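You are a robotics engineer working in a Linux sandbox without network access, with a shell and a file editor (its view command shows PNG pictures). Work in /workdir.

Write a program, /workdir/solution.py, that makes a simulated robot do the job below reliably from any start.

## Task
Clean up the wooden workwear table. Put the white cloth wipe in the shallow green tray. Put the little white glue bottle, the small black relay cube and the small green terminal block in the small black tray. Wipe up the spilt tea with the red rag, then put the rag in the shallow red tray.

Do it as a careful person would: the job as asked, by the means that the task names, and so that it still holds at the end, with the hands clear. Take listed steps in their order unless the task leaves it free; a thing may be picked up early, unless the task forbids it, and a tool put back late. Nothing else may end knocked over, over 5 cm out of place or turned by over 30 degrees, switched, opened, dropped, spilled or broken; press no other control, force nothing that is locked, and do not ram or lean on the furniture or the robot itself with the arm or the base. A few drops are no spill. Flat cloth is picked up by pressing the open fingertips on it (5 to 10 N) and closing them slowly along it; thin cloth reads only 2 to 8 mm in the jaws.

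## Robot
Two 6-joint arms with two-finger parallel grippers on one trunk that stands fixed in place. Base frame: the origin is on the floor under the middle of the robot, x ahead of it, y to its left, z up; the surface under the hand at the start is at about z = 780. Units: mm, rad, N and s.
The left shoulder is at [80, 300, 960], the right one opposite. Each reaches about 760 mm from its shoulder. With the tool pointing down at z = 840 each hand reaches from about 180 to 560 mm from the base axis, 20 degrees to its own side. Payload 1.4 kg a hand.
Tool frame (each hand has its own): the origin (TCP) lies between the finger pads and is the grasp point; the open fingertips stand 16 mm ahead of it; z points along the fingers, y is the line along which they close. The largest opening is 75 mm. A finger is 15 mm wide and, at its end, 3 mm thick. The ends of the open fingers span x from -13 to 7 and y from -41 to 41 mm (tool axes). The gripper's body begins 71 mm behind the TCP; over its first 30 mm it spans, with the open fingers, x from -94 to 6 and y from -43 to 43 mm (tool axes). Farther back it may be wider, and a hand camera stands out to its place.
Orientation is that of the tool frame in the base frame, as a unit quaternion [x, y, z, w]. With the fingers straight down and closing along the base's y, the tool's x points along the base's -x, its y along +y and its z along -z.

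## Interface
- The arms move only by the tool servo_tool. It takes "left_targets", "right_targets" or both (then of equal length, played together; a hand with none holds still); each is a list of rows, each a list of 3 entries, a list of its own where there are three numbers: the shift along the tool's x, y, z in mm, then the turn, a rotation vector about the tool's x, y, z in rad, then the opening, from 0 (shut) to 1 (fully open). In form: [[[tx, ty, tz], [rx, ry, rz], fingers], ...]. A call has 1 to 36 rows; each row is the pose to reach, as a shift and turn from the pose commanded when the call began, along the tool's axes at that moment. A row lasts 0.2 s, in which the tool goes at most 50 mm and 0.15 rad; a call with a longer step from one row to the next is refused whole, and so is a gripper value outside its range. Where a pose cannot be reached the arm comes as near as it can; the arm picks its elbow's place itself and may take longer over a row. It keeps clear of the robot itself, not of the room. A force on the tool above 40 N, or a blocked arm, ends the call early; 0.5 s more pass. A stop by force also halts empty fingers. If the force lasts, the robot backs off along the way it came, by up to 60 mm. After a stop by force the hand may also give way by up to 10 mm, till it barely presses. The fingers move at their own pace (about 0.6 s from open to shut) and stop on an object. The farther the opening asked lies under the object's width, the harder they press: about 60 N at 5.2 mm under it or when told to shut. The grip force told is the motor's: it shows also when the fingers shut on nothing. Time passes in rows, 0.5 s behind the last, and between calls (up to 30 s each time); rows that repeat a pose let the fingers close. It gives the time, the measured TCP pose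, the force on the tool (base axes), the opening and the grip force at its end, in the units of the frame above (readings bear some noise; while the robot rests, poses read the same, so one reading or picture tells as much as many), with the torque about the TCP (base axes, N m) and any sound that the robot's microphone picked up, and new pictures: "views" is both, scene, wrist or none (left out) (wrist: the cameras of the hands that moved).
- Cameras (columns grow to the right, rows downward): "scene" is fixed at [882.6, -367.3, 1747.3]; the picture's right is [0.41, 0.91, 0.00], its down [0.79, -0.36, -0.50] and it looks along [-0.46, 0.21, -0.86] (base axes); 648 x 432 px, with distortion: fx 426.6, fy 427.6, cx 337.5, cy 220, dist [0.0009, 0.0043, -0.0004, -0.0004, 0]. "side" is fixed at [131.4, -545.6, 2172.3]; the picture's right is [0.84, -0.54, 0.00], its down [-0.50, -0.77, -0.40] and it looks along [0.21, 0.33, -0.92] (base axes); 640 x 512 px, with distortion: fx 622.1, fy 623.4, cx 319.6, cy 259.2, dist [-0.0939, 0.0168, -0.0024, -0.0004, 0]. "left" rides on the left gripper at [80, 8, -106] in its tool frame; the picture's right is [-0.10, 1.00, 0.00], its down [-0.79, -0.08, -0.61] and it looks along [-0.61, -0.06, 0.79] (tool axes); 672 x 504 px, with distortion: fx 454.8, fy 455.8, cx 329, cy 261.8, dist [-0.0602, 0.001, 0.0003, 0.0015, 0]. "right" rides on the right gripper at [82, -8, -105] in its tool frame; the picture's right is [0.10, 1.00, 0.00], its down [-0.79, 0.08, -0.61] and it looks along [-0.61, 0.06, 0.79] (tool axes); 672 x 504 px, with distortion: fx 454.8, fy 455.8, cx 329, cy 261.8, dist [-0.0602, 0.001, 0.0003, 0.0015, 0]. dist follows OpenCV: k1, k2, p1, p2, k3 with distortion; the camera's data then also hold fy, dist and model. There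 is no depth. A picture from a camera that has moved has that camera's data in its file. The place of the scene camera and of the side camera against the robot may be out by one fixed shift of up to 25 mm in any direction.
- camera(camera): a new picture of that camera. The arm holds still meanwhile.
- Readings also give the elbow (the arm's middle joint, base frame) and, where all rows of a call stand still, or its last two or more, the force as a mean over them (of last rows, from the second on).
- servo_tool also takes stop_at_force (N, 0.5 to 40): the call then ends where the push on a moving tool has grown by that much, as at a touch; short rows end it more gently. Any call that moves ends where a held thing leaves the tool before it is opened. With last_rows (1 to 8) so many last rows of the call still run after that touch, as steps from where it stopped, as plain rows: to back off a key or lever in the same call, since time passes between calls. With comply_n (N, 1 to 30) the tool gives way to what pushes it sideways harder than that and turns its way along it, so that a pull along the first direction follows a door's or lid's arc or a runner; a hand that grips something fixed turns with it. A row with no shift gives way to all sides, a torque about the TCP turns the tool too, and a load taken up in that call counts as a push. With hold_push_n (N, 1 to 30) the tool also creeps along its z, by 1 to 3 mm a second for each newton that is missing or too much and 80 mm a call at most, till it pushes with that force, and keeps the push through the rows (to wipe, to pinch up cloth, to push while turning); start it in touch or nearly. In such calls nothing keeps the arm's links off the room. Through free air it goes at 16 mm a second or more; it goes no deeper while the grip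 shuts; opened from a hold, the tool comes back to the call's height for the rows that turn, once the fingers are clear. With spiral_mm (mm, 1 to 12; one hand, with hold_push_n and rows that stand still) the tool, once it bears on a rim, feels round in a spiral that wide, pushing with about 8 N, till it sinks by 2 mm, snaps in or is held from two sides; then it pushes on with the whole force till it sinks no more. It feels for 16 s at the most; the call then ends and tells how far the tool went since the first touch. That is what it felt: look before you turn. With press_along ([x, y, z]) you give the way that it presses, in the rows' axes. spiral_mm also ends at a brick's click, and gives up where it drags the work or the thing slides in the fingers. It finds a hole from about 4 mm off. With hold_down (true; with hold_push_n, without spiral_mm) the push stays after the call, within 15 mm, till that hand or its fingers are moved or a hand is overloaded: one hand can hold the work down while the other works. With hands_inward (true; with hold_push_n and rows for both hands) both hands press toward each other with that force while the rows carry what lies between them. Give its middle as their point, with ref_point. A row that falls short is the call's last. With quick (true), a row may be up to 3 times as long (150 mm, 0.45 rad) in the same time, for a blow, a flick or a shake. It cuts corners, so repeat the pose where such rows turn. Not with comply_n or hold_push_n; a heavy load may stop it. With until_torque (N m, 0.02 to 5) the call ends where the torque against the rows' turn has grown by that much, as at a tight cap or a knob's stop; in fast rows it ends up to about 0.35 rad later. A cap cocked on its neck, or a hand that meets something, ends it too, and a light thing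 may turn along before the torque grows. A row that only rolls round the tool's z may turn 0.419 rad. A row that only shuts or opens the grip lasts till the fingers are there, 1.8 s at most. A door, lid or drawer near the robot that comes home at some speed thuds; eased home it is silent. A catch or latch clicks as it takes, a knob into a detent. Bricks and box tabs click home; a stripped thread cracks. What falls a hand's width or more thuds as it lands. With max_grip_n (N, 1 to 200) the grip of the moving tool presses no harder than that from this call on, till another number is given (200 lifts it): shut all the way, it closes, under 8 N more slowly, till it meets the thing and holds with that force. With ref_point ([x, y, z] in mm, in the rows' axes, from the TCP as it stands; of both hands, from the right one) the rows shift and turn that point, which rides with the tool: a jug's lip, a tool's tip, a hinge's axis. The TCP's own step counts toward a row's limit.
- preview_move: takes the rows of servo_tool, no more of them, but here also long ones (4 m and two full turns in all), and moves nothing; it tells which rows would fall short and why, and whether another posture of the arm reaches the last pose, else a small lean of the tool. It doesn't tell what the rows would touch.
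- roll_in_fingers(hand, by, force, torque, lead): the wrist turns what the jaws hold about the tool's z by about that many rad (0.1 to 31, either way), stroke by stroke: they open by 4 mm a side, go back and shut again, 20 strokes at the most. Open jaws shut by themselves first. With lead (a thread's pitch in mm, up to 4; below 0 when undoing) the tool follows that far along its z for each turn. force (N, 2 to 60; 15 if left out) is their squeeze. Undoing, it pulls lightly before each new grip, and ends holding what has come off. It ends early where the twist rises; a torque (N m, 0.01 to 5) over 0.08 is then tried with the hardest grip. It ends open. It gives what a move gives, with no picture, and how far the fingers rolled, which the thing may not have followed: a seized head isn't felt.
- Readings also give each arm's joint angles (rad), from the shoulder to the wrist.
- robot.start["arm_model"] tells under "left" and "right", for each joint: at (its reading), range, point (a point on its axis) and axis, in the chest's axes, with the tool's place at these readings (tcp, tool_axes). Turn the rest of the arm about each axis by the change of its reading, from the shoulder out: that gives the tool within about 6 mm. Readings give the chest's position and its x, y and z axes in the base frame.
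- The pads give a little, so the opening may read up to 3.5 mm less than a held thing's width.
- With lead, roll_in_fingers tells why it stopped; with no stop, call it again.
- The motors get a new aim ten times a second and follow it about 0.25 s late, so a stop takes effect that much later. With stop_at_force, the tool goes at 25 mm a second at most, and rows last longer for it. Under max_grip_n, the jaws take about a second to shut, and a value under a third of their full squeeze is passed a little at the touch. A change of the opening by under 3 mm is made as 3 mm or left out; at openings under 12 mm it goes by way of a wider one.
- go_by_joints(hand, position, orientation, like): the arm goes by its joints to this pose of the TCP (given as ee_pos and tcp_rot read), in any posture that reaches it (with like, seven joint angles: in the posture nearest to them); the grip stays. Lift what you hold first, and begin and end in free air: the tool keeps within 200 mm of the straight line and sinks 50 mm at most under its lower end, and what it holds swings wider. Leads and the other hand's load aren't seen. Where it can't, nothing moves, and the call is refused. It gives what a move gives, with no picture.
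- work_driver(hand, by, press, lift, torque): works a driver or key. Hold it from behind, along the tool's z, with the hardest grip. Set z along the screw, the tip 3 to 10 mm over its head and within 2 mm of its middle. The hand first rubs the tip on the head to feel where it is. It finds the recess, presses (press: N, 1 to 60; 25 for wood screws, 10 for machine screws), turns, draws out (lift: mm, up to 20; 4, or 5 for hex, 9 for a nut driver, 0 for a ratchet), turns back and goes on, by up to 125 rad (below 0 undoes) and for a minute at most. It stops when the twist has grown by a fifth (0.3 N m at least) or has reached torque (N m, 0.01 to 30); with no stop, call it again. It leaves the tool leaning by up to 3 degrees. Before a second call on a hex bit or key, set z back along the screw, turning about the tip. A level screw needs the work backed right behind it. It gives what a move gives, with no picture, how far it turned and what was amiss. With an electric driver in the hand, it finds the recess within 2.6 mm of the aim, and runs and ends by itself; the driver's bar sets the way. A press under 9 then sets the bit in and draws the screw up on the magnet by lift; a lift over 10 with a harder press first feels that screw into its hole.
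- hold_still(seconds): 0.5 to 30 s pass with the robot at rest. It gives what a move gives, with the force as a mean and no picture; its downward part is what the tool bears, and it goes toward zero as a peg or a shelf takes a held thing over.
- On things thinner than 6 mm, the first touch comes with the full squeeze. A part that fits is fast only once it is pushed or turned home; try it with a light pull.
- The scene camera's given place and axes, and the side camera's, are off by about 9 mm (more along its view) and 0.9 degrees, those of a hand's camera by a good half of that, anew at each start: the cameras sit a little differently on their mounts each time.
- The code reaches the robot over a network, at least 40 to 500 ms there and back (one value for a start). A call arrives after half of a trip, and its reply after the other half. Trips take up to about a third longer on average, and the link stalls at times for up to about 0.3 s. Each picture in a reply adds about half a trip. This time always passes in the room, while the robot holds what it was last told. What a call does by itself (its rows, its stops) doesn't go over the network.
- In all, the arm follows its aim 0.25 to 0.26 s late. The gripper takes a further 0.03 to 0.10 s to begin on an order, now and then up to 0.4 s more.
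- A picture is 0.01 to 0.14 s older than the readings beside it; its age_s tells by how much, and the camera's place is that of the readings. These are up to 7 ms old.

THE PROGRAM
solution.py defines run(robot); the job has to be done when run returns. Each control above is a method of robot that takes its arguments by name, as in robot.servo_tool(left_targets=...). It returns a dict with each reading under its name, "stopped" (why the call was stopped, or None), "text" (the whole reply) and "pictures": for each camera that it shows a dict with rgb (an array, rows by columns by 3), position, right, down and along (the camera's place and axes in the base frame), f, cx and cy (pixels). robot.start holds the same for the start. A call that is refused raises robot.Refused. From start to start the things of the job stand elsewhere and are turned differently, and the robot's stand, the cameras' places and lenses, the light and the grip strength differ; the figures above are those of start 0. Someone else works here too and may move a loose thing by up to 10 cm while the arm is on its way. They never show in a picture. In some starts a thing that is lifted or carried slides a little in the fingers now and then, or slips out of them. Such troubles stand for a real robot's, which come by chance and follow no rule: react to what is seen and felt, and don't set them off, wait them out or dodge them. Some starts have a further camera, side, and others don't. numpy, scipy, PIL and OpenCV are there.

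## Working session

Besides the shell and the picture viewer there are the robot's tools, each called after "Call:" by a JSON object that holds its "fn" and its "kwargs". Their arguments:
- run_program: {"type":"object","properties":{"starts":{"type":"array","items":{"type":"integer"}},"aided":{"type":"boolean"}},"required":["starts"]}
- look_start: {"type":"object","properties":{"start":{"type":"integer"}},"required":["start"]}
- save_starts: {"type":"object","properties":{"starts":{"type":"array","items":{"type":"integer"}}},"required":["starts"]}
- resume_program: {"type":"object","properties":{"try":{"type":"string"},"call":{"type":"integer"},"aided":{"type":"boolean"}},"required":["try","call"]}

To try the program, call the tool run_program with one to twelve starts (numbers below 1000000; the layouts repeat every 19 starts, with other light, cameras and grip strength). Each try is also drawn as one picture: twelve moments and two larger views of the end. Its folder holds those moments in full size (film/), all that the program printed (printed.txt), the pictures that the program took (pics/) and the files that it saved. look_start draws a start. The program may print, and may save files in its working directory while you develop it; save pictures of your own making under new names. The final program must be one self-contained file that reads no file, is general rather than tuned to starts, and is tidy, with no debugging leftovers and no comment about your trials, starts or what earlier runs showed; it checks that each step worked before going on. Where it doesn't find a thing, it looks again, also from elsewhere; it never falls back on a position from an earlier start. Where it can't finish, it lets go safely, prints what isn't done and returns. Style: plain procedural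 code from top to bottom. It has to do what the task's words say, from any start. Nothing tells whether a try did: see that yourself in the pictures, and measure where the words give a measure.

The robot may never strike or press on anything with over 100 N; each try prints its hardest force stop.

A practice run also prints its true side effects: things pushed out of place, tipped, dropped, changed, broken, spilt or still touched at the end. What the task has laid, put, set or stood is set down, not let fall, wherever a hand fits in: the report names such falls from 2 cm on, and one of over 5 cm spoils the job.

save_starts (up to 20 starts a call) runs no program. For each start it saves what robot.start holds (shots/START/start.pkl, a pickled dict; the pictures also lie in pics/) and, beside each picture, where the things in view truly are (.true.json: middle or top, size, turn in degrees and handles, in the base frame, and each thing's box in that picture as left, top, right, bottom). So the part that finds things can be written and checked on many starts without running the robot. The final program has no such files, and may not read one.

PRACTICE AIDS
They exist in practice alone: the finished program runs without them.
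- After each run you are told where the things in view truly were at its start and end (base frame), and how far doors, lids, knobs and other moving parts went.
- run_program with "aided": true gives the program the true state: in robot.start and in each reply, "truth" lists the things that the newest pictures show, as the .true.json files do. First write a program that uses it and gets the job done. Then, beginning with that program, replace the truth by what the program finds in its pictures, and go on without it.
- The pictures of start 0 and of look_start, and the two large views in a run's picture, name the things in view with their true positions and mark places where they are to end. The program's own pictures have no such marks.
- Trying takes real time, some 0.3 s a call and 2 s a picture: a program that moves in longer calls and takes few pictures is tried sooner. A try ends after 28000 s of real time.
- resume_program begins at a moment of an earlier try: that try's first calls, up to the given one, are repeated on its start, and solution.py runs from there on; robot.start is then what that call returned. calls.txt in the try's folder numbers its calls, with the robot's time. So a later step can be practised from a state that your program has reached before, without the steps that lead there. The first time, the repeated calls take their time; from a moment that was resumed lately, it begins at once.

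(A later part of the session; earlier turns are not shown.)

```bash
cd /workdir; cat dev/src/a_head.py dev/src/b_see.py
```

```text
"""Clean up the workwear table.

The right hand lays the wipe in the green tray and sets the glue bottle, the relay and the terminal block in the
black tray. The left hand mops up the tea with the rag and lays the rag in the red tray.

Lengths are in mm, angles in degrees, and all is in the base frame unless said otherwise. What the program knows
at any moment is kept in one record, w, which is handed to the functions.
"""
import itertools
from types import SimpleNamespace

import cv2
import numpy as np
from scipy.optimize import least_squares
from scipy.spatial.transform import Rotation

# ---------------------------------------------------------------- the robot and the things

TABLE = 780.0
UP = np.array([0.0, 0.0, 1.0])
FULL_GAP = 75.0
ARM_AXIS = {"left": np.array([60.0, 300.0, 960.0]), "right": np.array([60.0, -300.0, 960.0])}
SHOULDER, UPPER_ARM, FOREARM, WRIST_LINK = 20.0, 264.0, 252.3, 73.8
HAND_CAMERA = np.array([80.0, 0.0, -105.0])  # tool frame
WRIST = np.array([-43.0, 0.0, -167.0])  # where the last two axes cross, tool frame
# A finger's cross-sections from its tip to its root: tool z, least tool x, thickness.
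FINGER = np.array([[15, -8, 3], [6, -11, 4], [-5, -20, 8], [-17, -28, 12], [-30, -37, 16], [-43, -47, 20],
                   [-55, -58, 24]], float)

TRAYS = ("black tray", "green tray", "red tray")
PARTS = ("glue bottle", "relay", "terminal block")
HOME = {"wipe": "green tray", "rag": "red tray"}
COLOUR = {"black tray": "black", "green tray": "tray green", "red tray": "tray red", "glue bottle": "white",
          "relay": "glossy black", "terminal block": "green", "wipe": "white", "rag": "red", "tea": "brown"}
# What has to be found first, for it or its shadow has much the same colour.
RIVALS = {"glue bottle": ("green tray", "wipe"), "relay": TRAYS + ("wipe", "glue bottle"),
          "terminal block": ("green tray",), "rag": ("red tray",), "tea": TRAYS}
WOOD = np.array([140.0, 110.0, 83.0])  # pictures are balanced so that the table has this colour
TRAY_FLOOR, TRAY_WALL = 4.0, 4.0
GRIP = {"glue bottle": 20, "relay": 30, "terminal block": 30}  # N
PINCH_GAP = 60.0
LET_GO = 10.0  # how far the fingers open to release a part
TRIES = 8
HANGING = TABLE + 225  # with the hand at this height a cloth hangs clear of the trays
CELL = 2.0
MAP = np.dstack(np.meshgrid(np.arange(180, 900, CELL), np.arange(-760, 760, CELL), indexing="ij"))


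def ring(length, width, corner, z, x=0.0):
    """Points round a level rectangle with rounded corners."""
    a = np.radians(np.add.outer([0, 90, 180, 270], [1, 23, 45, 67, 89])).ravel()
    return np.c_[x + np.sign(np.cos(a)) * (length / 2 - corner) + corner * np.cos(a),
                 np.sign(np.sin(a)) * (width / 2 - corner) + corner * np.sin(a), np.full(a.size, z)]


def slab(length, width, corner, bottom, top, x=0.0):
    return np.vstack([ring(length, width, corner, z, x) for z in (bottom, top)])


def turned(*profile):
    """A convex body of revolution, given as (diameter, height) pairs."""
    return np.vstack([ring(d, d, d / 2, z) for d, z in profile])


# Each rigid thing is a list of convex pieces, the main body first, with the middle of its foot at the origin.
# The lowest 2 mm of each are rounded off and never show.
SHAPE = {
    "black tray": [slab(139.5, 99.5, 9, 0, 40)],
    "green tray": [slab(188.5, 128.5, 9, 0, 22)],
    "red tray": [slab(188.5, 128.5, 9, 0, 22)],
    "glue bottle": [turned((28, 0), (28, 57), (14, 66)), turned((14, 66), (14, 75)), turned((7, 75), (3, 95))],
    "relay": [slab(28, 22, 1.5, 0, 26)],
    "terminal block": [slab(48, 22, 1.5, 0, 12.5), slab(45, 9, 4.5, 12.5, 18)],
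}
# The ways in which a part can lie, as turns about x and y from the way it normally stands.
RESTS = {"glue bottle": [(0, 0), (0, 90)], "relay": [(0, 0), (90, 0), (0, 90)],
         "terminal block": [(0, 0), (90, 0), (0, 90)]}


# ---------------------------------------------------------------- geometry

def unit(v):
    return v / np.linalg.norm(v, axis=-1, keepdims=True)


def wrap(angle, period=360.0):
    return (angle + period / 2) % period - period / 2


def spin(yaw):
    c, s = np.cos(np.radians(yaw)), np.sin(np.radians(yaw))
    return np.array([[c, -s, 0.0], [s, c, 0.0], [0.0, 0.0, 1.0]])


def rotation(vector):
    return Rotation.from_rotvec(vector, degrees=True).as_matrix()


def altered(record, **changes):
    return SimpleNamespace(**{**vars(record), **changes})


def on_table(w, points):
    cells = ((points[..., :2] - MAP[0, 0]) / CELL).round()
    within = cells.clip(0, np.array(w.table.shape) - 1).astype(int)
    return (cells == within).all(axis=-1) & w.table[within[..., 0], within[..., 1]]


def azimuth(hand, point):
    offset = np.asarray(point)[..., :2] - ARM_AXIS[hand][:2]
    return np.degrees(np.arctan2(offset[..., 1], offset[..., 0]))


def make_thing(name, place, yaw=0.0, rest=(0, 0)):
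    """A rigid thing whose main body stands with the middle of its foot at place."""
    lying = Rotation.from_euler("xy", rest, degrees=True).as_matrix()
    pieces = [piece @ lying.T for piece in SHAPE[name]]
    low, high = pieces[0].min(axis=0), pieces[0].max(axis=0)
    foot = np.r_[(low[:2] + high[:2]) / 2, low[2]]
    return SimpleNamespace(name=name, place=np.array(place, float), yaw=yaw, rest=rest, size=high - low,
                           pieces=[np.maximum(piece - foot, (-np.inf, -np.inf, 2.0)) for piece in pieces])


def heap_in(tray, name):
    """The room that a cloth takes up in a tray."""
    return altered(tray, name=name, pieces=[slab(*tray.size[:2] - 20, 9, 0, 45)])


def pieces_of(thing):
    return [piece @ spin(thing.yaw).T + thing.place for piece in thing.pieces]


def overhang(tray, points):
    """How far points lie outside a tray's outline, seen from above; negative inside."""
    local = (np.asarray(points) - tray.place) @ spin(tray.yaw)
    return (abs(local[..., :2]) - tray.size[:2] / 2).max(axis=-1)


def box_points(xs, ys, zs):
    return np.array(list(itertools.product(xs, ys, zs)), float)


def hand_pieces(hand, gap):
    """The hand as convex pieces in the tool frame: two fingers, body, camera and wrist."""
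    fingers = [np.vstack([box_points((7, (7 + x) / 2, x), (s * gap / 2, s * (gap / 2 + thick)), (z,))
                          for z, x, thick in FINGER]) for s in (-1, 1)]
    rack = gap / 2 + 48
    body = np.vstack([box_points(np.linspace(-94, 7, 7), np.linspace(-rack, rack, 9), (-63,)),
                      box_points(np.linspace(-85, -20, 4), (-gap / 2 - 24, -gap / 2, gap / 2, gap / 2 + 24), (-55,)),
                      box_points(np.linspace(-94, 7, 4), (-43, 0, 43), (-101,))])
    side = 8 if hand == "left" else -8
    camera = np.vstack([box_points((68, 84, 100), side + np.array([-16, 0, 16]), (-96, -126)),
                        box_points((20, 35, 50), (-8, 8), (-122,))])
    wrist = box_points((-88, -43, 2), (-45, 0, 45), (-110, -170, -225, -280))
    return fingers + [body, camera, wrist]


def reading(w, hand):
    return np.array(w.reply[hand + "_ee_pos"], float), Rotation.from_quat(w.reply[hand + "_tcp_rot"]).as_matrix()


def gap_of(w, hand):
    return w.reply[hand + "_finger_gap"]


def droop(w, hand, point):
    """The turn by which the true hand differs from its reading; it swings round with the arm."""
    return rotation(spin(azimuth(hand, point)) @ w.droop[hand])


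def hand_pose(w, hand):
    point, axes = reading(w, hand)
    return point - w.sag[hand] * UP, droop(w, hand, point) @ axes


def tcp(w, hand):
    return hand_pose(w, hand)[0]


# ---------------------------------------------------------------- pictures

def to_pixels(view, points):
    """Where points of the room show in a picture."""
    local = (np.asarray(points, float) - view.place) @ view.axes
    flat = local[:, :2] / np.maximum(local[:, 2:], 5.0)
    r2 = np.minimum((flat ** 2).sum(axis=1, keepdims=True), 1.5)
    return flat * (1 + view.dist[0] * r2 + view.dist[1] * r2 ** 2) * view.lens.diagonal()[:2] + view.lens[:2, 2]


def undistort(view, pixels):
    return cv2.undistortPoints(np.array(pixels, float).reshape(-1, 1, 2), view.lens, view.dist)[:, 0]


def to_level(view, pixels, z):
    """Where the rays of these pixels meet the level z; rays that don't fall end far away."""
    rays = np.c_[undistort(view, pixels), np.ones(len(pixels))] @ view.axes.T
    return view.place + rays * (z - view.place[2]) / np.minimum(rays[:, 2:], -1e-3)


def silhouette(view, pieces):
    mask = np.zeros(view.rgb.shape[:2], np.uint8)
    for piece in pieces:
        if ((piece - view.place) @ view.axes[:, 2]).max() > 5:
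            corners = np.clip(to_pixels(view, piece), -5000, 5000).round().astype(np.int32)
            cv2.fillConvexPoly(mask, cv2.convexHull(corners), 1)
    return mask > 0


def morph(mask, operation, radius):
    disc = cv2.getStructuringElement(cv2.MORPH_ELLIPSE, (2 * int(radius) + 1,) * 2)
    return cv2.morphologyEx(mask.astype(np.uint8), operation, disc) > 0


def grow(mask, radius):
    return cv2.distanceTransform((~mask).astype(np.uint8), cv2.DIST_L2, 5) < int(radius) + 0.5


def blobs(mask, least):
    """The connected regions of a mask with at least so many pixels, the largest first."""
    _, labels, stats, _ = cv2.connectedComponentsWithStats(mask.astype(np.uint8))
    areas = stats[1:, cv2.CC_STAT_AREA]
    return [labels == k + 1 for k in np.argsort(-areas)[:15] if areas[k] >= least]


def pixels_of(mask):
    return np.argwhere(mask)[:, ::-1].astype(float)


def sort_colours(w, camera, rgb):
    """Balance a picture on the table's wood and give a mask for each colour of the job."""
    rgb = cv2.GaussianBlur(rgb.astype(np.float32), (0, 0), 0.7) + 4
    r, g, b = np.moveaxis(rgb, 2, 0)
    woodlike = (g > 0.6 * r) & (g < 0.9 * r) & (b > 0.55 * g) & (b < 0.93 * g) & (r > 60)
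    wood = np.median(rgb[woodlike], axis=0) if woodlike.sum() > 2000 else WOOD
    cast = w.cast.setdefault(camera, wood / WOOD * WOOD[1] / wood[1])
    rgb = rgb / cast * WOOD[1] / wood[1]
    red, blue, light = np.log(rgb[..., 0] / rgb[..., 1]), np.log(rgb[..., 2] / rgb[..., 1]), rgb.max(axis=2)
    warm = red - blue
    grey = (red > -0.08) & (abs(warm) < 0.2)
    dark = (light < 48) & (red > -0.3) & (red < 0.6)
    return {
        "wood": (red > 0.05) & (red < 0.5) & (warm > 0.2) & (light > 55),
        "white": grey & (light > 105),
        "pale": (grey & (light > 70)) | ((red > -0.08) & (abs(warm) < 0.3) & (light > 70) & (light < 135)),
        "black": dark | (grey & (light < 105)),
        "glossy black": dark | grey,
        "green": (red < -0.15) & (blue < 0.05) & (light > 25),
        "tray green": (red < -0.15) & (blue < 0.42 * red - 0.2) & (light > 25),
        "red": (red > 0.52) & (blue > -0.4) & (light > 45),
        "tray red": grow((red > 1.08) & (light > 40), 2) & (red > 0.6),
        "print or brass": (grey & (light > 95)) | ((red > 0.15) & (blue < -0.55) & (light > 50)),
        "brown": (red > 0.25) & (red < 0.6) & (blue < -0.43) & (light > 60),
    }


def find_fingertips(w, hand, view):
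    """Tell from the open fingertips in its picture how far a hand's camera sits from where it is said to."""
    gap, (point, axes) = gap_of(w, hand), hand_pose(w, hand)
    tips = np.array([[7, -gap / 2 - 1.35, 14], [7, gap / 2 + 1.35, 14]]) @ axes.T + point
    dark = np.any(blobs(morph(view.masks["black"], cv2.MORPH_OPEN, 1), 5000) or [view.masks["black"]], axis=0)
    seen = []
    for u, v in to_pixels(view, tips).astype(int):
        corner = np.array([u - 60, v - 70])
        near = pixels_of(dark[v - 70:v + 70, u - 60:u + 60]) + corner
        top = near[near[:, 1] < near[:, 1].min(initial=1e9) + 5]
        if len(top) == 0 or top[0, 1] == corner[1] or np.ptp(top[:, 0]) > 16:
            return
        seen.append((top[:, 0].mean(), top[0, 1] - 0.5))
    fit = least_squares(lambda shift: (to_pixels(view, tips - axes @ shift) - seen).ravel(), np.zeros(3))
    if np.linalg.norm(fit.x) < 18 and abs(fit.fun).max() < 4:
        w.mount[hand].append(fit.x)


def make_view(w, camera, picture):
    """A picture with its colour masks, its corrected place, and a mask of what the robot itself hides."""
    view = SimpleNamespace(
        camera=camera, rgb=picture["rgb"], masks=sort_colours(w, camera, picture["rgb"]),
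        sightings={}, taken={}, place=np.array(picture["position"], float),
        axes=np.column_stack([picture["right"], picture["down"], picture["along"]]),
        lens=np.array([[picture["f"], 0, picture["cx"]], [0, picture.get("fy", picture["f"]), picture["cy"]],
                       [0, 0, 1]], float),
        dist=np.array(picture.get("dist", np.zeros(5)), float))
    if camera in ARM_AXIS:
        view.pivot, axes = hand_pose(w, camera)
        turn = droop(w, camera, view.pivot)
        view.place, view.axes = view.pivot + turn @ (view.place - view.pivot), turn @ view.axes
        if gap_of(w, camera) > FULL_GAP - 3:
            find_fingertips(w, camera, view)
        view.place = view.place + axes @ np.median(w.mount[camera] or [np.zeros(3)], axis=0)
        view.slack = np.array([0.1, 0.1, 4, 2, 2, 0.01])
    else:
        shift, turn = w.correction[camera]
        view.pivot = view.place = view.place + shift
        view.axes = turn @ view.axes
        view.slack = np.array([0.01, 0.01, 10, 0.01, 0.01, 0.01])
    view.hidden = np.zeros(view.rgb.shape[:2], bool)
    for hand in ARM_AXIS:
        point, axes = hand_pose(w, hand)
        pieces = [piece @ axes.T + point for piece in hand_pieces(hand, gap_of(w, hand))]
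        if hand == camera:
            view.hidden |= grow(silhouette(view, pieces[:3]), 8 if w.mount[hand] else 30)
        else:
            elbow = box_points(*[(c - 45, c + 45) for c in w.reply[hand + "_elbow"]])
            forearm = np.vstack([elbow, pieces[4][3::4]])
            view.hidden |= grow(silhouette(view, pieces + [forearm]), 4)
    return view


def look(w, camera):
    return make_view(w, camera, w.robot.camera(camera=camera)["pictures"][camera])


# ---------------------------------------------------------------- finding rigid things

def edge_points(view, region, usable):
    """Points on the outer edge of a region, moved to where the colour changes fastest, without distortion."""
    contours, _ = cv2.findContours(region.astype(np.uint8), cv2.RETR_EXTERNAL, cv2.CHAIN_APPROX_NONE)
    pixels = np.vstack([np.zeros((0, 1, 2), int), *contours])[:, 0]
    pixels = pixels[usable[pixels[:, 1], pixels[:, 0]]]
    if len(pixels) < 12:
        return None
    u, v = pixels[::len(pixels) // 200 + 1].T
    soft = cv2.GaussianBlur(region.astype(np.float32), (0, 0), 1.5)
    outward = -unit(np.stack([g[v, u] for g in np.gradient(soft)[::-1]], axis=1) + 1e-9)
    steps = np.arange(-2.25, 3.3, 0.5)
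    probes = np.c_[u, v][:, None] + outward[:, None] * steps[:, None]
    colours = cv2.remap(view.rgb.astype(np.float32) ** 2, probes.astype(np.float32), None, cv2.INTER_LINEAR)
    change = (np.diff(colours, axis=1).astype(float) ** 2).sum(axis=2) ** 2 + 1e-9
    return undistort(view, np.c_[u, v] + outward * (change @ (steps[1:] - 0.25) / change.sum(axis=1))[:, None])


def nudged(view, nudge):
    """The view with its camera shifted and turned about its pivot."""
    turn = rotation(nudge[3:])
    return altered(view, place=view.pivot + turn @ (view.place - view.pivot) + nudge[:3], axes=turn @ view.axes)


def edge_misfit(view, thing, edge):
    """Pixels by which edge points lie outside a thing's outline."""
    misfit = np.full(len(edge), np.inf)
    for piece in pieces_of(thing):
        local = (piece - view.place) @ view.axes
        flat = local[:, :2] / np.maximum(local[:, 2:], 5.0)
        hull = flat[cv2.convexHull(flat.astype(np.float32), returnPoints=False)[:, 0]]
        normals = unit((np.roll(hull, -1, axis=0) - hull)[:, ::-1] * (1, -1) + 1e-12)
        misfit = np.minimum(misfit, (edge @ normals.T - (hull * normals).sum(axis=1)).max(axis=1))
    return misfit * view.lens[0, 0]


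def adjust(sightings, things, scales):
    """Fit things (x, y, yaw) and cameras (within their slack) to sightings: (view, name, edge points).

    Edge points that miss by more than a scale, in pixels, count ever less. Gives the fitted things by name, the
    nudge for each camera and the misfits of the edge points.
    """
    views = {view.camera: view for view, _, _ in sightings}
    slack = np.concatenate([view.slack for view in views.values()] + [(60.0, 60.0, 90.0)] * len(things))

    def unpack(x):
        nudges, moves = np.split(x * slack, [6 * len(views)])
        fitted = {t.name: altered(t, place=t.place + (dx, dy, 0), yaw=t.yaw + turn)
                  for t, (dx, dy, turn) in zip(things, moves.reshape(-1, 3))}
        return fitted, dict(zip(views, nudges.reshape(-1, 6)))

    def misfits(x):
        fitted, nudges = unpack(x)
        return np.concatenate([edge_misfit(nudged(view, nudges[view.camera]), fitted[name], edge)
                               for view, name, edge in sightings])

    x = np.zeros(len(slack))
    for scale in scales:
        miss = misfits(x)
        slopes = np.array([misfits(x + 1e-3 * step) - miss for step in np.eye(len(x))]) * 1e3
        weighted = slopes * 0.15 / (1 + (miss / scale) ** 2) / scale ** 2
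        x -= np.linalg.solve(weighted @ slopes.T + np.eye(len(x)), weighted @ miss + x)
    return *unpack(x), misfits(x)


def blind_spots(w, view, name):
    """The part of a picture in which a thing can't be told from the robot or from another of its colour."""
    mask = view.hidden.copy()
    mask[:3] = mask[-3:] = mask[:, :3] = mask[:, -3:] = True
    for rival in RIVALS.get(name, ()):
        mask |= view.taken.get(rival, False)
        if rival in w.done:
            mask |= grow(silhouette(view, pieces_of(w.things[rival])), 4)
    return mask


def fit_outline(view, name, middle, known, edge, fine):
    """The pose in which a thing near middle explains the edge points best, the camera's nudge, and those points."""
    guesses = [(known, -0.15)] if known else []
    for rest in RESTS.get(name, [(0, 0)]):
        yaws = range(0, 180, 30) if name != "glue bottle" else range(0, 360, 45) if any(rest) else [0]
        guesses += [(make_thing(name, middle, yaw, rest), 0.25 * any(rest)) for yaw in yaws]
    tries = []
    for guess, doubt in guesses:
        fitted, _, miss = adjust([(view, name, edge)], [guess], fine * np.array([12, 8, 5, 3, 2, 2]))
        tries.append((np.log1p((miss / fine) ** 2).mean() + doubt, fitted[name]))
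    guess = min(tries, key=lambda t: t[0])[1]
    fitted, nudges, miss = adjust([(view, name, edge)], [guess], fine * np.array([2, 2, 1, 1, 1, 1]))
    return fitted[name], nudges[view.camera], edge[abs(miss) < 3 * fine]


def match_region(view, name, region, blind, middle, known):
    """Fit a tray or a part near middle to a region of its colour; None if the two don't agree."""
    beside_wood = grow(morph(view.masks["wood"], cv2.MORPH_OPEN, 1), 3)
    usable = ~grow(blind, 2) & (beside_wood if name in TRAYS else True)
    edge = edge_points(view, region, usable)
    if edge is None:
        return None
    fine = max(0.7, 0.6 * view.lens[0, 0] / np.linalg.norm(middle - view.place))
    thing, nudge, edge = fit_outline(view, name, middle, known, edge, fine)
    fitted_view = nudged(view, nudge)
    shape = silhouette(fitted_view, pieces_of(thing))
    corners = to_pixels(fitted_view, np.vstack(pieces_of(thing))).astype(np.float32)
    core = morph(shape, cv2.MORPH_ERODE, 1)
    matched = shape & ~core & usable & grow(region, 2 * fine + 1) & grow(~region & ~shape, 2 * fine + 1)
    shown = matched.sum() / cv2.arcLength(cv2.convexHull(corners), True) / 0.9
    solid = 1 - (core & view.masks["wood"] & ~blind).sum() / max((core & ~blind).sum(), 1)
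    inside = (region & grow(shape, 2 * fine)).sum() / region.sum()
    on_wood = middle[2] > TABLE or (matched & beside_wood).sum() > 0.15 * matched.sum()
    if on_wood and shown > (0.25 if name in TRAYS else 0.4) and solid > 0.65 and inside > 0.75:
        return SimpleNamespace(thing=thing, nudge=nudge, edge=edge, area=grow(shape, 2 * fine),
                               score=shown * solid * inside)
    return None


def cleaned(mask):
    return morph(morph(mask, cv2.MORPH_OPEN, 1), cv2.MORPH_CLOSE, 1)


def sight_rigid(w, view, name):
    """Find a tray or a part on the table by its colour and outline; None if it doesn't show well enough."""
    blind = blind_spots(w, view, name)
    sightings = []
    for region in blobs(cleaned(view.masks[COLOUR[name]] & ~blind), 25):
        known = w.things.get(name)
        if known and (region & silhouette(view, pieces_of(known))).sum() > 0.4 * region.sum():
            middle = np.r_[known.place[:2], TABLE]
        else:
            known, height = None, SHAPE[name][0][:, 2].max()
            middle = np.r_[to_level(view, [pixels_of(region).mean(axis=0)], TABLE + height / 2)[0, :2], TABLE]
        if not on_table(w, middle):
            continue
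        expected = silhouette(view, pieces_of(make_thing(name, middle))).sum()
        black = (region & view.masks["black"]).sum() / region.sum()
        if not 0.15 < region.sum() / max(expected, 1) < 2.5 or (name == "relay" and black < 0.12):
            continue
        found = match_region(view, name, region, blind, middle, known and altered(known, place=middle))
        if found and (name in TRAYS or all(overhang(w.things[t], found.thing.place) > 5 for t in TRAYS if t in w.things)):
            sightings.append(found)
    return max(sightings, key=lambda s: s.score, default=None)


def beyond_table(w, view):
    """The part of a picture whose rays miss the table."""
    rows, columns = view.rgb.shape[:2]
    pixels = np.dstack(np.meshgrid(np.arange(2, columns, 4), np.arange(2, rows, 4)))
    missed = ~on_table(w, to_level(view, pixels.reshape(-1, 2), TABLE)).reshape(pixels.shape[:2])
    return cv2.resize(missed.astype(np.uint8), (columns, rows), interpolation=cv2.INTER_NEAREST) > 0


def mouth_of(view, tray, inset):
    """The part of a picture that shows the inside of a tray."""
    return silhouette(view, [ring(*tray.size[:2] - 2 * inset, 5, tray.size[2]) @ spin(tray.yaw).T + tray.place])


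def sight_again(w, view, thing):
    """Measure a rigid thing close to where it is believed to be; also gives the share of that place in its colour."""
    shape = silhouette(view, pieces_of(thing))
    blind = view.hidden | ~grow(shape, 25 * view.lens[0, 0] / np.linalg.norm(thing.place - view.place))
    blind[:3] = blind[-3:] = blind[:, :3] = blind[:, -3:] = True
    if thing.place[2] == TABLE:
        for other in [w.things[name] for name in RIVALS.get(thing.name, ()) if name in w.things and name in SHAPE]:
            blind |= grow(silhouette(view, pieces_of(other)), 6)
        blind |= grow(beyond_table(w, view), 4)
    else:
        tray = w.things["black tray"]
        wall = silhouette(view, [pieces_of(tray)[0]]) & ~mouth_of(view, tray, 0)
        blind |= grow(wall, 5) | grow(beyond_table(w, view), 4) & ~mouth_of(view, tray, 0)
    mask = cleaned(view.masks["pale" if thing.name == "glue bottle" else COLOUR[thing.name]] & ~blind)
    share = (mask & shape).sum() / max((shape & ~blind).sum(), 1)
    regions = [region for region in blobs(mask, 25) if (region & shape).any()]
    return regions and match_region(view, thing.name, regions[0], blind, thing.place, thing) or None, share


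# ---------------------------------------------------------------- finding cloth and tea

def map_area(cells):
    return cells.sum() * CELL ** 2


def from_above(view, mask, z):
    """A mask of a picture laid onto the map's grid, as if all that it shows lay at the level z."""
    points = np.c_[MAP.reshape(-1, 2), np.full(MAP[..., 0].size, z)]
    pixels = to_pixels(view, points).reshape(MAP.shape).astype(np.float32)
    return cv2.remap(mask.astype(np.uint8), pixels, None, cv2.INTER_NEAREST) > 0


def sight_flat(w, view, name):
    """Find a cloth or the tea in a picture as a patch on the table; None if it doesn't show."""
    blind = blind_spots(w, view, name)
    mask = view.masks[COLOUR[name]] & ~blind
    thinnest, least = {"wipe": (36, 3500), "rag": (30, 6000), "tea": (20, 900)}[name]
    top = morph(from_above(view, mask, TABLE + 2) & w.table, cv2.MORPH_CLOSE, 7 if name == "tea" else 3)
    wood, seen = from_above(view, view.masks["wood"], TABLE + 2), from_above(view, ~blind, TABLE + 2)
    for patch in blobs(morph(top, cv2.MORPH_OPEN, thinnest / 2 / CELL), least / CELL ** 2):
        around = grow(patch, 8) & ~grow(patch, 4)
        if (around & wood).sum() < 0.4 * (around & seen).sum():
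            continue
        points = MAP[patch]
        _, (length, width), yaw = cv2.minAreaRect(points.astype(np.float32))
        thing = SimpleNamespace(name=name, place=np.r_[points.mean(axis=0), TABLE], patch=patch,
                                yaw=yaw + 90 * (width > length), size=np.r_[sorted((length, width))[::-1], 5.0])
        area = np.zeros(mask.shape, np.uint8)
        contours, _ = cv2.findContours(grow(patch, 3).astype(np.uint8), cv2.RETR_EXTERNAL, cv2.CHAIN_APPROX_NONE)
        rim = MAP[contours[0][:, 0, 1], contours[0][:, 0, 0]]
        cv2.fillPoly(area, [to_pixels(view, np.c_[rim, np.full(len(rim), TABLE + 2)]).round().astype(np.int32)], 1)
        return SimpleNamespace(thing=thing, area=area > 0, score=(around & seen).sum() / around.sum())
    return None


def sight(w, view, name):
    """Find a thing in a picture, after those that it could be mistaken for."""
    if name not in view.sightings:
        for rival in RIVALS.get(name, ()):
            if rival not in w.done:
                sight(w, view, rival)
        found = view.sightings[name] = (sight_rigid if name in SHAPE else sight_flat)(w, view, name)
        if found:
            view.taken[name] = found.area
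        elif name in TRAYS and name in w.things:
            view.taken[name] = grow(silhouette(view, pieces_of(w.things[name])), 4)
    return view.sightings[name]


def calibrate(w, pictures):
    """Correct the fixed cameras' places and the hands' droop so that all pictures agree on where the trays are."""
    views = [make_view(w, camera, picture) for camera, picture in pictures.items()]
    sightings, things = [], []
    for name in TRAYS:
        seen = [(view, sight(w, view, name)) for view in views if sight(w, view, name)]
        if seen:
            things.append(max((found for _, found in seen), key=lambda found: found.score).thing)
            sightings += [(view, name, found.edge) for view, found in seen
                          if np.linalg.norm(found.thing.place - things[-1].place) < 90]
    if not sightings:
        return set()
    for view in views:
        view.slack = np.array([2, 2, 3, 3, 3, 2.5] if view.camera in ARM_AXIS else [15, 15, 18, 0.8, 0.8, 0.8])
    things, nudges, _ = adjust(sightings, things, [60, 40, 20, 10, 5, 3, 2, 1, 1, 1, 1, 1])
    for camera, nudge in nudges.items():
        if camera in ARM_AXIS:
            w.droop[camera] = w.droop[camera] + nudge[3:] @ spin(azimuth(camera, reading(w, camera)[0]))
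        else:
            shift, turn = w.correction[camera]
            w.correction[camera] = shift + nudge[:3], rotation(nudge[3:]) @ turn
    w.things.update(things)
    return set(nudges)


def outline_table(w, view):
    """Strike from the map what a fixed camera shows to lie beyond the table's edges."""
    wood = blobs(morph(from_above(view, view.masks["wood"], TABLE), cv2.MORPH_OPEN, 4), 10000)
    if wood:
        corners = cv2.boxPoints(cv2.minAreaRect(pixels_of(np.any(wood, axis=0)).astype(np.float32)))
        top = cv2.fillConvexPoly(np.zeros(w.table.shape, np.uint8), corners.round().astype(np.int32), 1)
        w.table &= grow(top, 4) | ~from_above(view, np.ones(view.rgb.shape[:2], bool), TABLE)
```

```bash
cd /workdir; cat dev/src/c_move.py
```

```text
# ---------------------------------------------------------------- reach and clearance

def attitude(heading, pitch=0.0, side=0.0):
    """Tool axes with the fingers down and the camera behind; pitch swings the fingertips toward the heading."""
    angles = np.stack(np.broadcast_arrays(heading, -np.asarray(pitch), side), axis=-1)
    return Rotation.from_euler("ZYX", angles, degrees=True).as_matrix() * (-1, 1, -1)


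def combinations(*values):
    return np.array(list(itertools.product(*values)), float).T


def spare_reach(w, hand, points, axes):
    """By how much poses stay within the arm's limits: mm of stretch or degrees of a joint, whichever is least."""
    axes = droop(w, hand, points.reshape(-1, 3).mean(axis=0)).T @ axes
    wrist = points + axes @ WRIST - ARM_AXIS[hand]
    outward = unit(wrist * (1, 1, 0))
    lean = np.arctan2((axes[..., 2] * outward).sum(axis=-1), -axes[..., 2, 2])
    ahead = np.linalg.norm(wrist[..., :2], axis=-1) - SHOULDER - WRIST_LINK * np.sin(lean)
    above = wrist[..., 2] + WRIST_LINK * np.cos(lean)
    stretch = np.hypot(ahead, above)
    forearm = np.arctan2(above, ahead) - np.arccos(
        np.clip((stretch ** 2 + FOREARM ** 2 - UPPER_ARM ** 2) / (2 * stretch * FOREARM), -1, 1))
    across = outward * np.cos(lean)[..., None] + UP * np.sin(lean)[..., None]
    roll = np.arccos(np.clip(-(axes[..., 0] * across).sum(axis=-1), -1, 1))
    return np.min([502 - stretch, stretch - 125, 8 - np.degrees(forearm - lean), 113 - np.degrees(roll)], axis=0)


def lean_to_reach(w, hand, points, axes):
    """The same poses, each leaned outward by as little as brings it within reach."""
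    leans = np.arange(0.0, 50.0)
    hinges = np.cross(unit((points - ARM_AXIS[hand]) * (1, 1, 0)), UP)
    turns = rotation((hinges[:, None] * leans[:, None]).reshape(-1, 3)).reshape(len(points), -1, 3, 3)
    leaned = turns @ axes[:, None]
    spare = spare_reach(w, hand, points[:, None], leaned)
    return leaned[np.arange(len(points)), (np.minimum(spare, 0) - 0.1 * leans).argmax(axis=1)]


def obstacles(w, skip=()):
    """What a hand must keep clear of, as upright boxes: (middle, yaw, half sizes, top)."""
    boxes = [(np.array([60.0, 0.0]), 0.0, np.array([120.0, 450.0]), 878.0)]  # the shelf that bears the arms
    boxes += [(axis[:2], 0.0, np.array([55.0, 55.0]), 1050.0) for axis in ARM_AXIS.values()]
    boxes += w.bumps
    for name, thing in w.things.items():
        if name in skip or "pieces" not in vars(thing):
            continue
        spans = [(piece.min(axis=0), piece.max(axis=0)) for piece in thing.pieces]
        if name in TRAYS:
            low, high = spans[0]
            wall = TRAY_WALL * np.eye(3)
            spans = [(low, np.where(wall[k], low + wall[k], high)) for k in (0, 1)]
            spans += [(np.where(wall[k], high - wall[k], low), high) for k in (0, 1)]
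        for low, high in spans:
            middle = thing.place + spin(thing.yaw) @ (low + high) / 2
            boxes.append((middle[:2], thing.yaw, (high - low)[:2] / 2, thing.place[2] + high[2]))
    return boxes


def clearance(w, hand, points, axes, gap, skip=(), load=None):
    """For each pose, the least distance of the hand and its load from obstacles, and of its body from the table."""
    pieces = hand_pieces(hand, gap)
    shell = np.vstack(pieces[2:] + pieces[:2] + ([load.points] if load else []))
    x, y, z = np.einsum("nij,kj->ink", axes, shell).astype(np.float32) + points.T[..., None].astype(np.float32)
    least = z[:, :sum(map(len, pieces[2:]))].min(axis=1) - TABLE
    for middle, yaw, half, top in obstacles(w, skip):
        c, s = map(float, spin(yaw)[:2, 0])
        dx, dy = x - float(middle[0]), y - float(middle[1])
        out = np.array([abs(c * dx + s * dy) - float(half[0]), abs(c * dy - s * dx) - float(half[1]), z - float(top)])
        distance = np.sqrt((np.maximum(out, 0) ** 2).sum(axis=0)) + np.minimum(out.max(axis=0), 0)
        least = np.minimum(least, distance.min(axis=1))
    return least


def merit(w, hand, points, axes, gap, enough, skip=(), load=None):
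    """How good poses are: clearance up to enough, less a charge for being near or past the limits of reach."""
    spare = spare_reach(w, hand, points, axes)
    score = np.where(spare < 0, 3 * spare - 30, 0.25 * np.minimum(spare, 12) - 3)
    near = spare > min(0, spare.max() - 5)
    score[~near] -= 100
    for part in np.array_split(np.flatnonzero(near), near.sum() // 500 + 1):
        score[part] += np.minimum(clearance(w, hand, points[part], axes[part], gap, skip, load), enough)
    return score


# ---------------------------------------------------------------- moving

def leg(w, hand, start, goal):
    """Closely spaced poses within reach from one pose to another, swinging round the arm's axis."""
    ends = []
    for point, axes in (start, goal):
        heading = azimuth(hand, point)
        angles = Rotation.from_matrix(spin(-heading) @ axes * (-1, 1, -1)).as_euler("ZYX", degrees=True)
        ends.append(np.r_[heading, np.linalg.norm((point - ARM_AXIS[hand])[:2]), point[2], angles])
    count = 2 + int(max(np.linalg.norm(goal[0] - start[0]) / 4, abs(ends[1] - ends[0])[[0, 3, 4, 5]].sum() / 1.5))
    heading, radius, z, roll, pitch, side = np.linspace(*ends, count).T
    points = np.c_[ARM_AXIS[hand][:2] + radius[:, None] * np.c_[np.cos(np.radians(heading)),
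                                                                np.sin(np.radians(heading))], z]
    return points, lean_to_reach(w, hand, points, attitude(heading + roll, -pitch, side))


def send(w, hand, rows, **options):
    """One call of the servo. Raises RuntimeError if it is refused or stopped, or if the load is lost."""
    try:
        w.reply = w.robot.servo_tool(**{hand + "_targets": rows}, **options)
    except w.robot.Refused as refusal:
        raise RuntimeError(f"a move was refused ({refusal})")
    load = w.load[hand]
    if load and gap_of(w, hand) < load.least_gap:
        w.load[hand] = None
        raise RuntimeError("it slipped out of the fingers")
    if w.reply["stopped"]:
        raise RuntimeError(f"the hand was stopped ({w.reply['stopped']})")


def follow(w, hand, points, axes, step=30.0, **options):
    """Take the hand through closely spaced poses. Rows count from where it is, which takes up the joints' give."""
    picks = [0]
    for k in range(1, len(points) - 1):
        turn = Rotation.from_matrix(axes[picks[-1]].T @ axes[k + 1]).magnitude()
        if turn > 0.1 or np.linalg.norm(points[k + 1] - points[picks[-1]]) > step:
            picks.append(k)
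    picks = picks[1:] + [len(points) - 1]
    for chunk in np.array_split(picks, len(picks) // 28 + 1):
        here, read = tcp(w, hand), reading(w, hand)[1]
        rows = [np.r_[(points[k] - here) @ read,
                      Rotation.from_matrix(read.T @ droop(w, hand, points[k]).T @ axes[k]).as_rotvec()]
                for k in chunk]
        first = int(max(np.linalg.norm(rows[0][:3]) / 45, np.linalg.norm(rows[0][3:]) / 0.14)) + 1
        rows = [rows[0] * k / first for k in range(1, first)] + rows
        send(w, hand, [[row[:3].tolist(), row[3:].tolist(), w.opening[hand]] for row in rows], **options)


def go(w, hand, point, axes, step=30.0):
    """Go directly to a pose nearby."""
    follow(w, hand, *leg(w, hand, hand_pose(w, hand), (np.array(point, float), axes)), step)


def settle(w, hand, point, axes, within, step=30.0):
    """Go to a pose and make up for what the joints' friction leaves; gives the distance that remains."""
    for _ in range(4):
        if np.linalg.norm(tcp(w, hand) - point) > within:
            go(w, hand, point, axes, step)
    return np.linalg.norm(tcp(w, hand) - point)


def rise(w, hand, z, step):
    point, axes = hand_pose(w, hand)
    for _ in range(3):
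        if tcp(w, hand)[2] < z - 15:
            go(w, hand, (*point[:2], z), axes, step)


def travel(w, hand, point, axes):
    """Go to a pose anywhere: up as far as is needed to pass over everything, across, and down."""
    start, goal = hand_pose(w, hand), (np.array(point, float), axes)
    load, routes = w.load[hand], []
    for z in np.arange(min(start[0][2], goal[0][2]), 1041.0, 15.0).tolist() or [1040.0]:
        over = [(np.r_[p[:2], max(p[2], z)], a) for p, a in (start, goal)]
        points, turns = leg(w, hand, *over)
        room = clearance(w, hand, points, turns, max(gap_of(w, hand), FULL_GAP * w.opening[hand]),
                         [load.name] if load else [], load).min()
        routes.append((min(room, 28) - 0.02 * z, over))
        if room > 28:
            break
    corners = [start, *max(routes, key=lambda route: route[0])[1], goal]
    legs = [leg(w, hand, a, b) for a, b in zip(corners, corners[1:])]
    follow(w, hand, *(np.concatenate(part) for part in zip(*legs)))


def set_fingers(w, hand, gap, rows=1, **options):
    """Open or shut the fingers where the hand stands, evenly over so many rows."""
    openings = np.linspace(gap_of(w, hand), gap, rows + 1)[1:].clip(0, FULL_GAP) / FULL_GAP
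    w.opening[hand] = float(openings[-1])
    if gap > 0:
        w.load[hand] = None
    send(w, hand, [[[0, 0, 0], [0, 0, 0], float(o)] for o in (*openings, openings[-1])], **options)


def touch_down(w, hand, point, axes):
    """Lower the hand till it no longer follows, about at point; tells how far above that it came to rest.

    The joints are so soft that a step against something firm adds only a few newtons.
    """
    go(w, hand, point + 10 * UP, axes, step=8)
    stalls = 0
    for _ in range(12):
        before = tcp(w, hand)[2]
        go(w, hand, (*point[:2], before - 7), axes, step=4)
        above = tcp(w, hand)[2] - point[2]
        stalls = stalls + 1 if before - tcp(w, hand)[2] < 2.5 else 0
        if stalls >= (1 if above < 2 else 2 if above < 8 else 3) or above < -10:
            break
    return above


def park(w, hand):
    """Bring an empty hand up and to its own side, where it hides nothing."""
    heading = 35.0 * np.sign(ARM_AXIS[hand][1])
    point = ARM_AXIS[hand] + spin(heading) @ (240.0, 0.0, 45.0)
    if np.linalg.norm(tcp(w, hand) - point) > 30:
        travel(w, hand, point, attitude(heading))


# ---------------------------------------------------------------- looking for things

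def note(w, thing):
    """Enter a thing's pose; what lies in the black tray goes where the tray goes."""
    old = w.things.get(thing.name)
    if old and thing.name == "black tray":
        turn = wrap(thing.yaw - old.yaw, 180)
        for part in [w.things[name] for name in PARTS if name in w.things and w.things[name].place[2] > TABLE]:
            part.place, part.yaw = thing.place + spin(turn) @ (part.place - old.place), part.yaw + turn
    w.things[thing.name] = thing


def survey(w, names, pictures=None):
    """Look with the fixed cameras; a rigid thing's entry changes only if it has moved. Gives the names seen."""
    seen = set()
    for camera in w.correction:
        if seen >= set(names):
            break
        view = make_view(w, camera, pictures[camera]) if pictures else look(w, camera)
        for name in [n for n in names if n not in seen]:
            found = sight(w, view, name)
            if not found or found.score < (0.33 if name in SHAPE else 0.6):
                continue
            seen.add(name)
            last = w.last_seen.get((camera, name), w.things.get(name))
            if not last or name not in SHAPE or np.linalg.norm(found.thing.place - last.place) > 12:
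                note(w, found.thing)
            w.last_seen[camera, name] = found.thing
    return seen


def look_at(w, hand, spot, distance, bearing=(26.0, 0.0)):
    """Take a picture with a hand's camera that shows a spot from this far and so many degrees off the fingers' line."""
    roll, pitch = combinations(range(-90, 91, 15), range(0, 50, 5))
    axes = attitude(azimuth(hand, spot) + roll, pitch)
    ray = unit(np.r_[-np.tan(np.radians(bearing[0])), np.tan(np.radians(bearing[1])), 1])
    points = spot - axes @ (HAND_CAMERA + distance * ray)
    load = w.load[hand]
    score = merit(w, hand, points, axes, FULL_GAP, 35, [load.name] if load else [], load)
    best = np.argmax(score - 0.05 * abs(roll) - 0.1 * abs(pitch - (load.pitch if load else 0)))
    if not load:
        w.opening[hand] = 1.0
    travel(w, hand, points[best], axes[best])
    return look(w, hand)


def places_to_look(w, hand, name):
    """Where a thing was last seen; then where each fixed camera sees it, with the hand away; then the whole table."""
    if name in w.things:
        yield w.things[name].place
    park(w, hand)
    for camera in w.correction:
        found = sight(w, look(w, camera), name)
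        if found:
            yield found.thing.place
    side = np.sign(ARM_AXIS[hand][1])
    for x, y in ((340, 480), (500, 480), (660, 450), (660, 200), (500, 200), (340, 200), (420, -30), (600, -30)):
        yield np.array([x, side * y, TABLE])


def locate(w, hand, name):
    """Find a thing and measure it with a hand's camera; None if it is nowhere to be seen."""
    distance = {"rag": 400, "wipe": 350, "glue bottle": 330}.get(name, 340 if name in TRAYS else 290)
    for spot in places_to_look(w, hand, name):
        for _ in range(3):
            found = sight(w, look_at(w, hand, spot, distance), name)
            if not found:
                break
            if np.linalg.norm(found.thing.place - spot) < 45 and found.score > (0.3 if name in TRAYS else 0.5):
                note(w, found.thing)
                return found.thing
            spot = found.thing.place
    return None


def find(w, hand, name):
    """Find a thing with the fixed cameras, the hand being out of their way, or else with the hand's camera."""
    park(w, hand)
    return w.things[name] if survey(w, [name]) else locate(w, hand, name)
```

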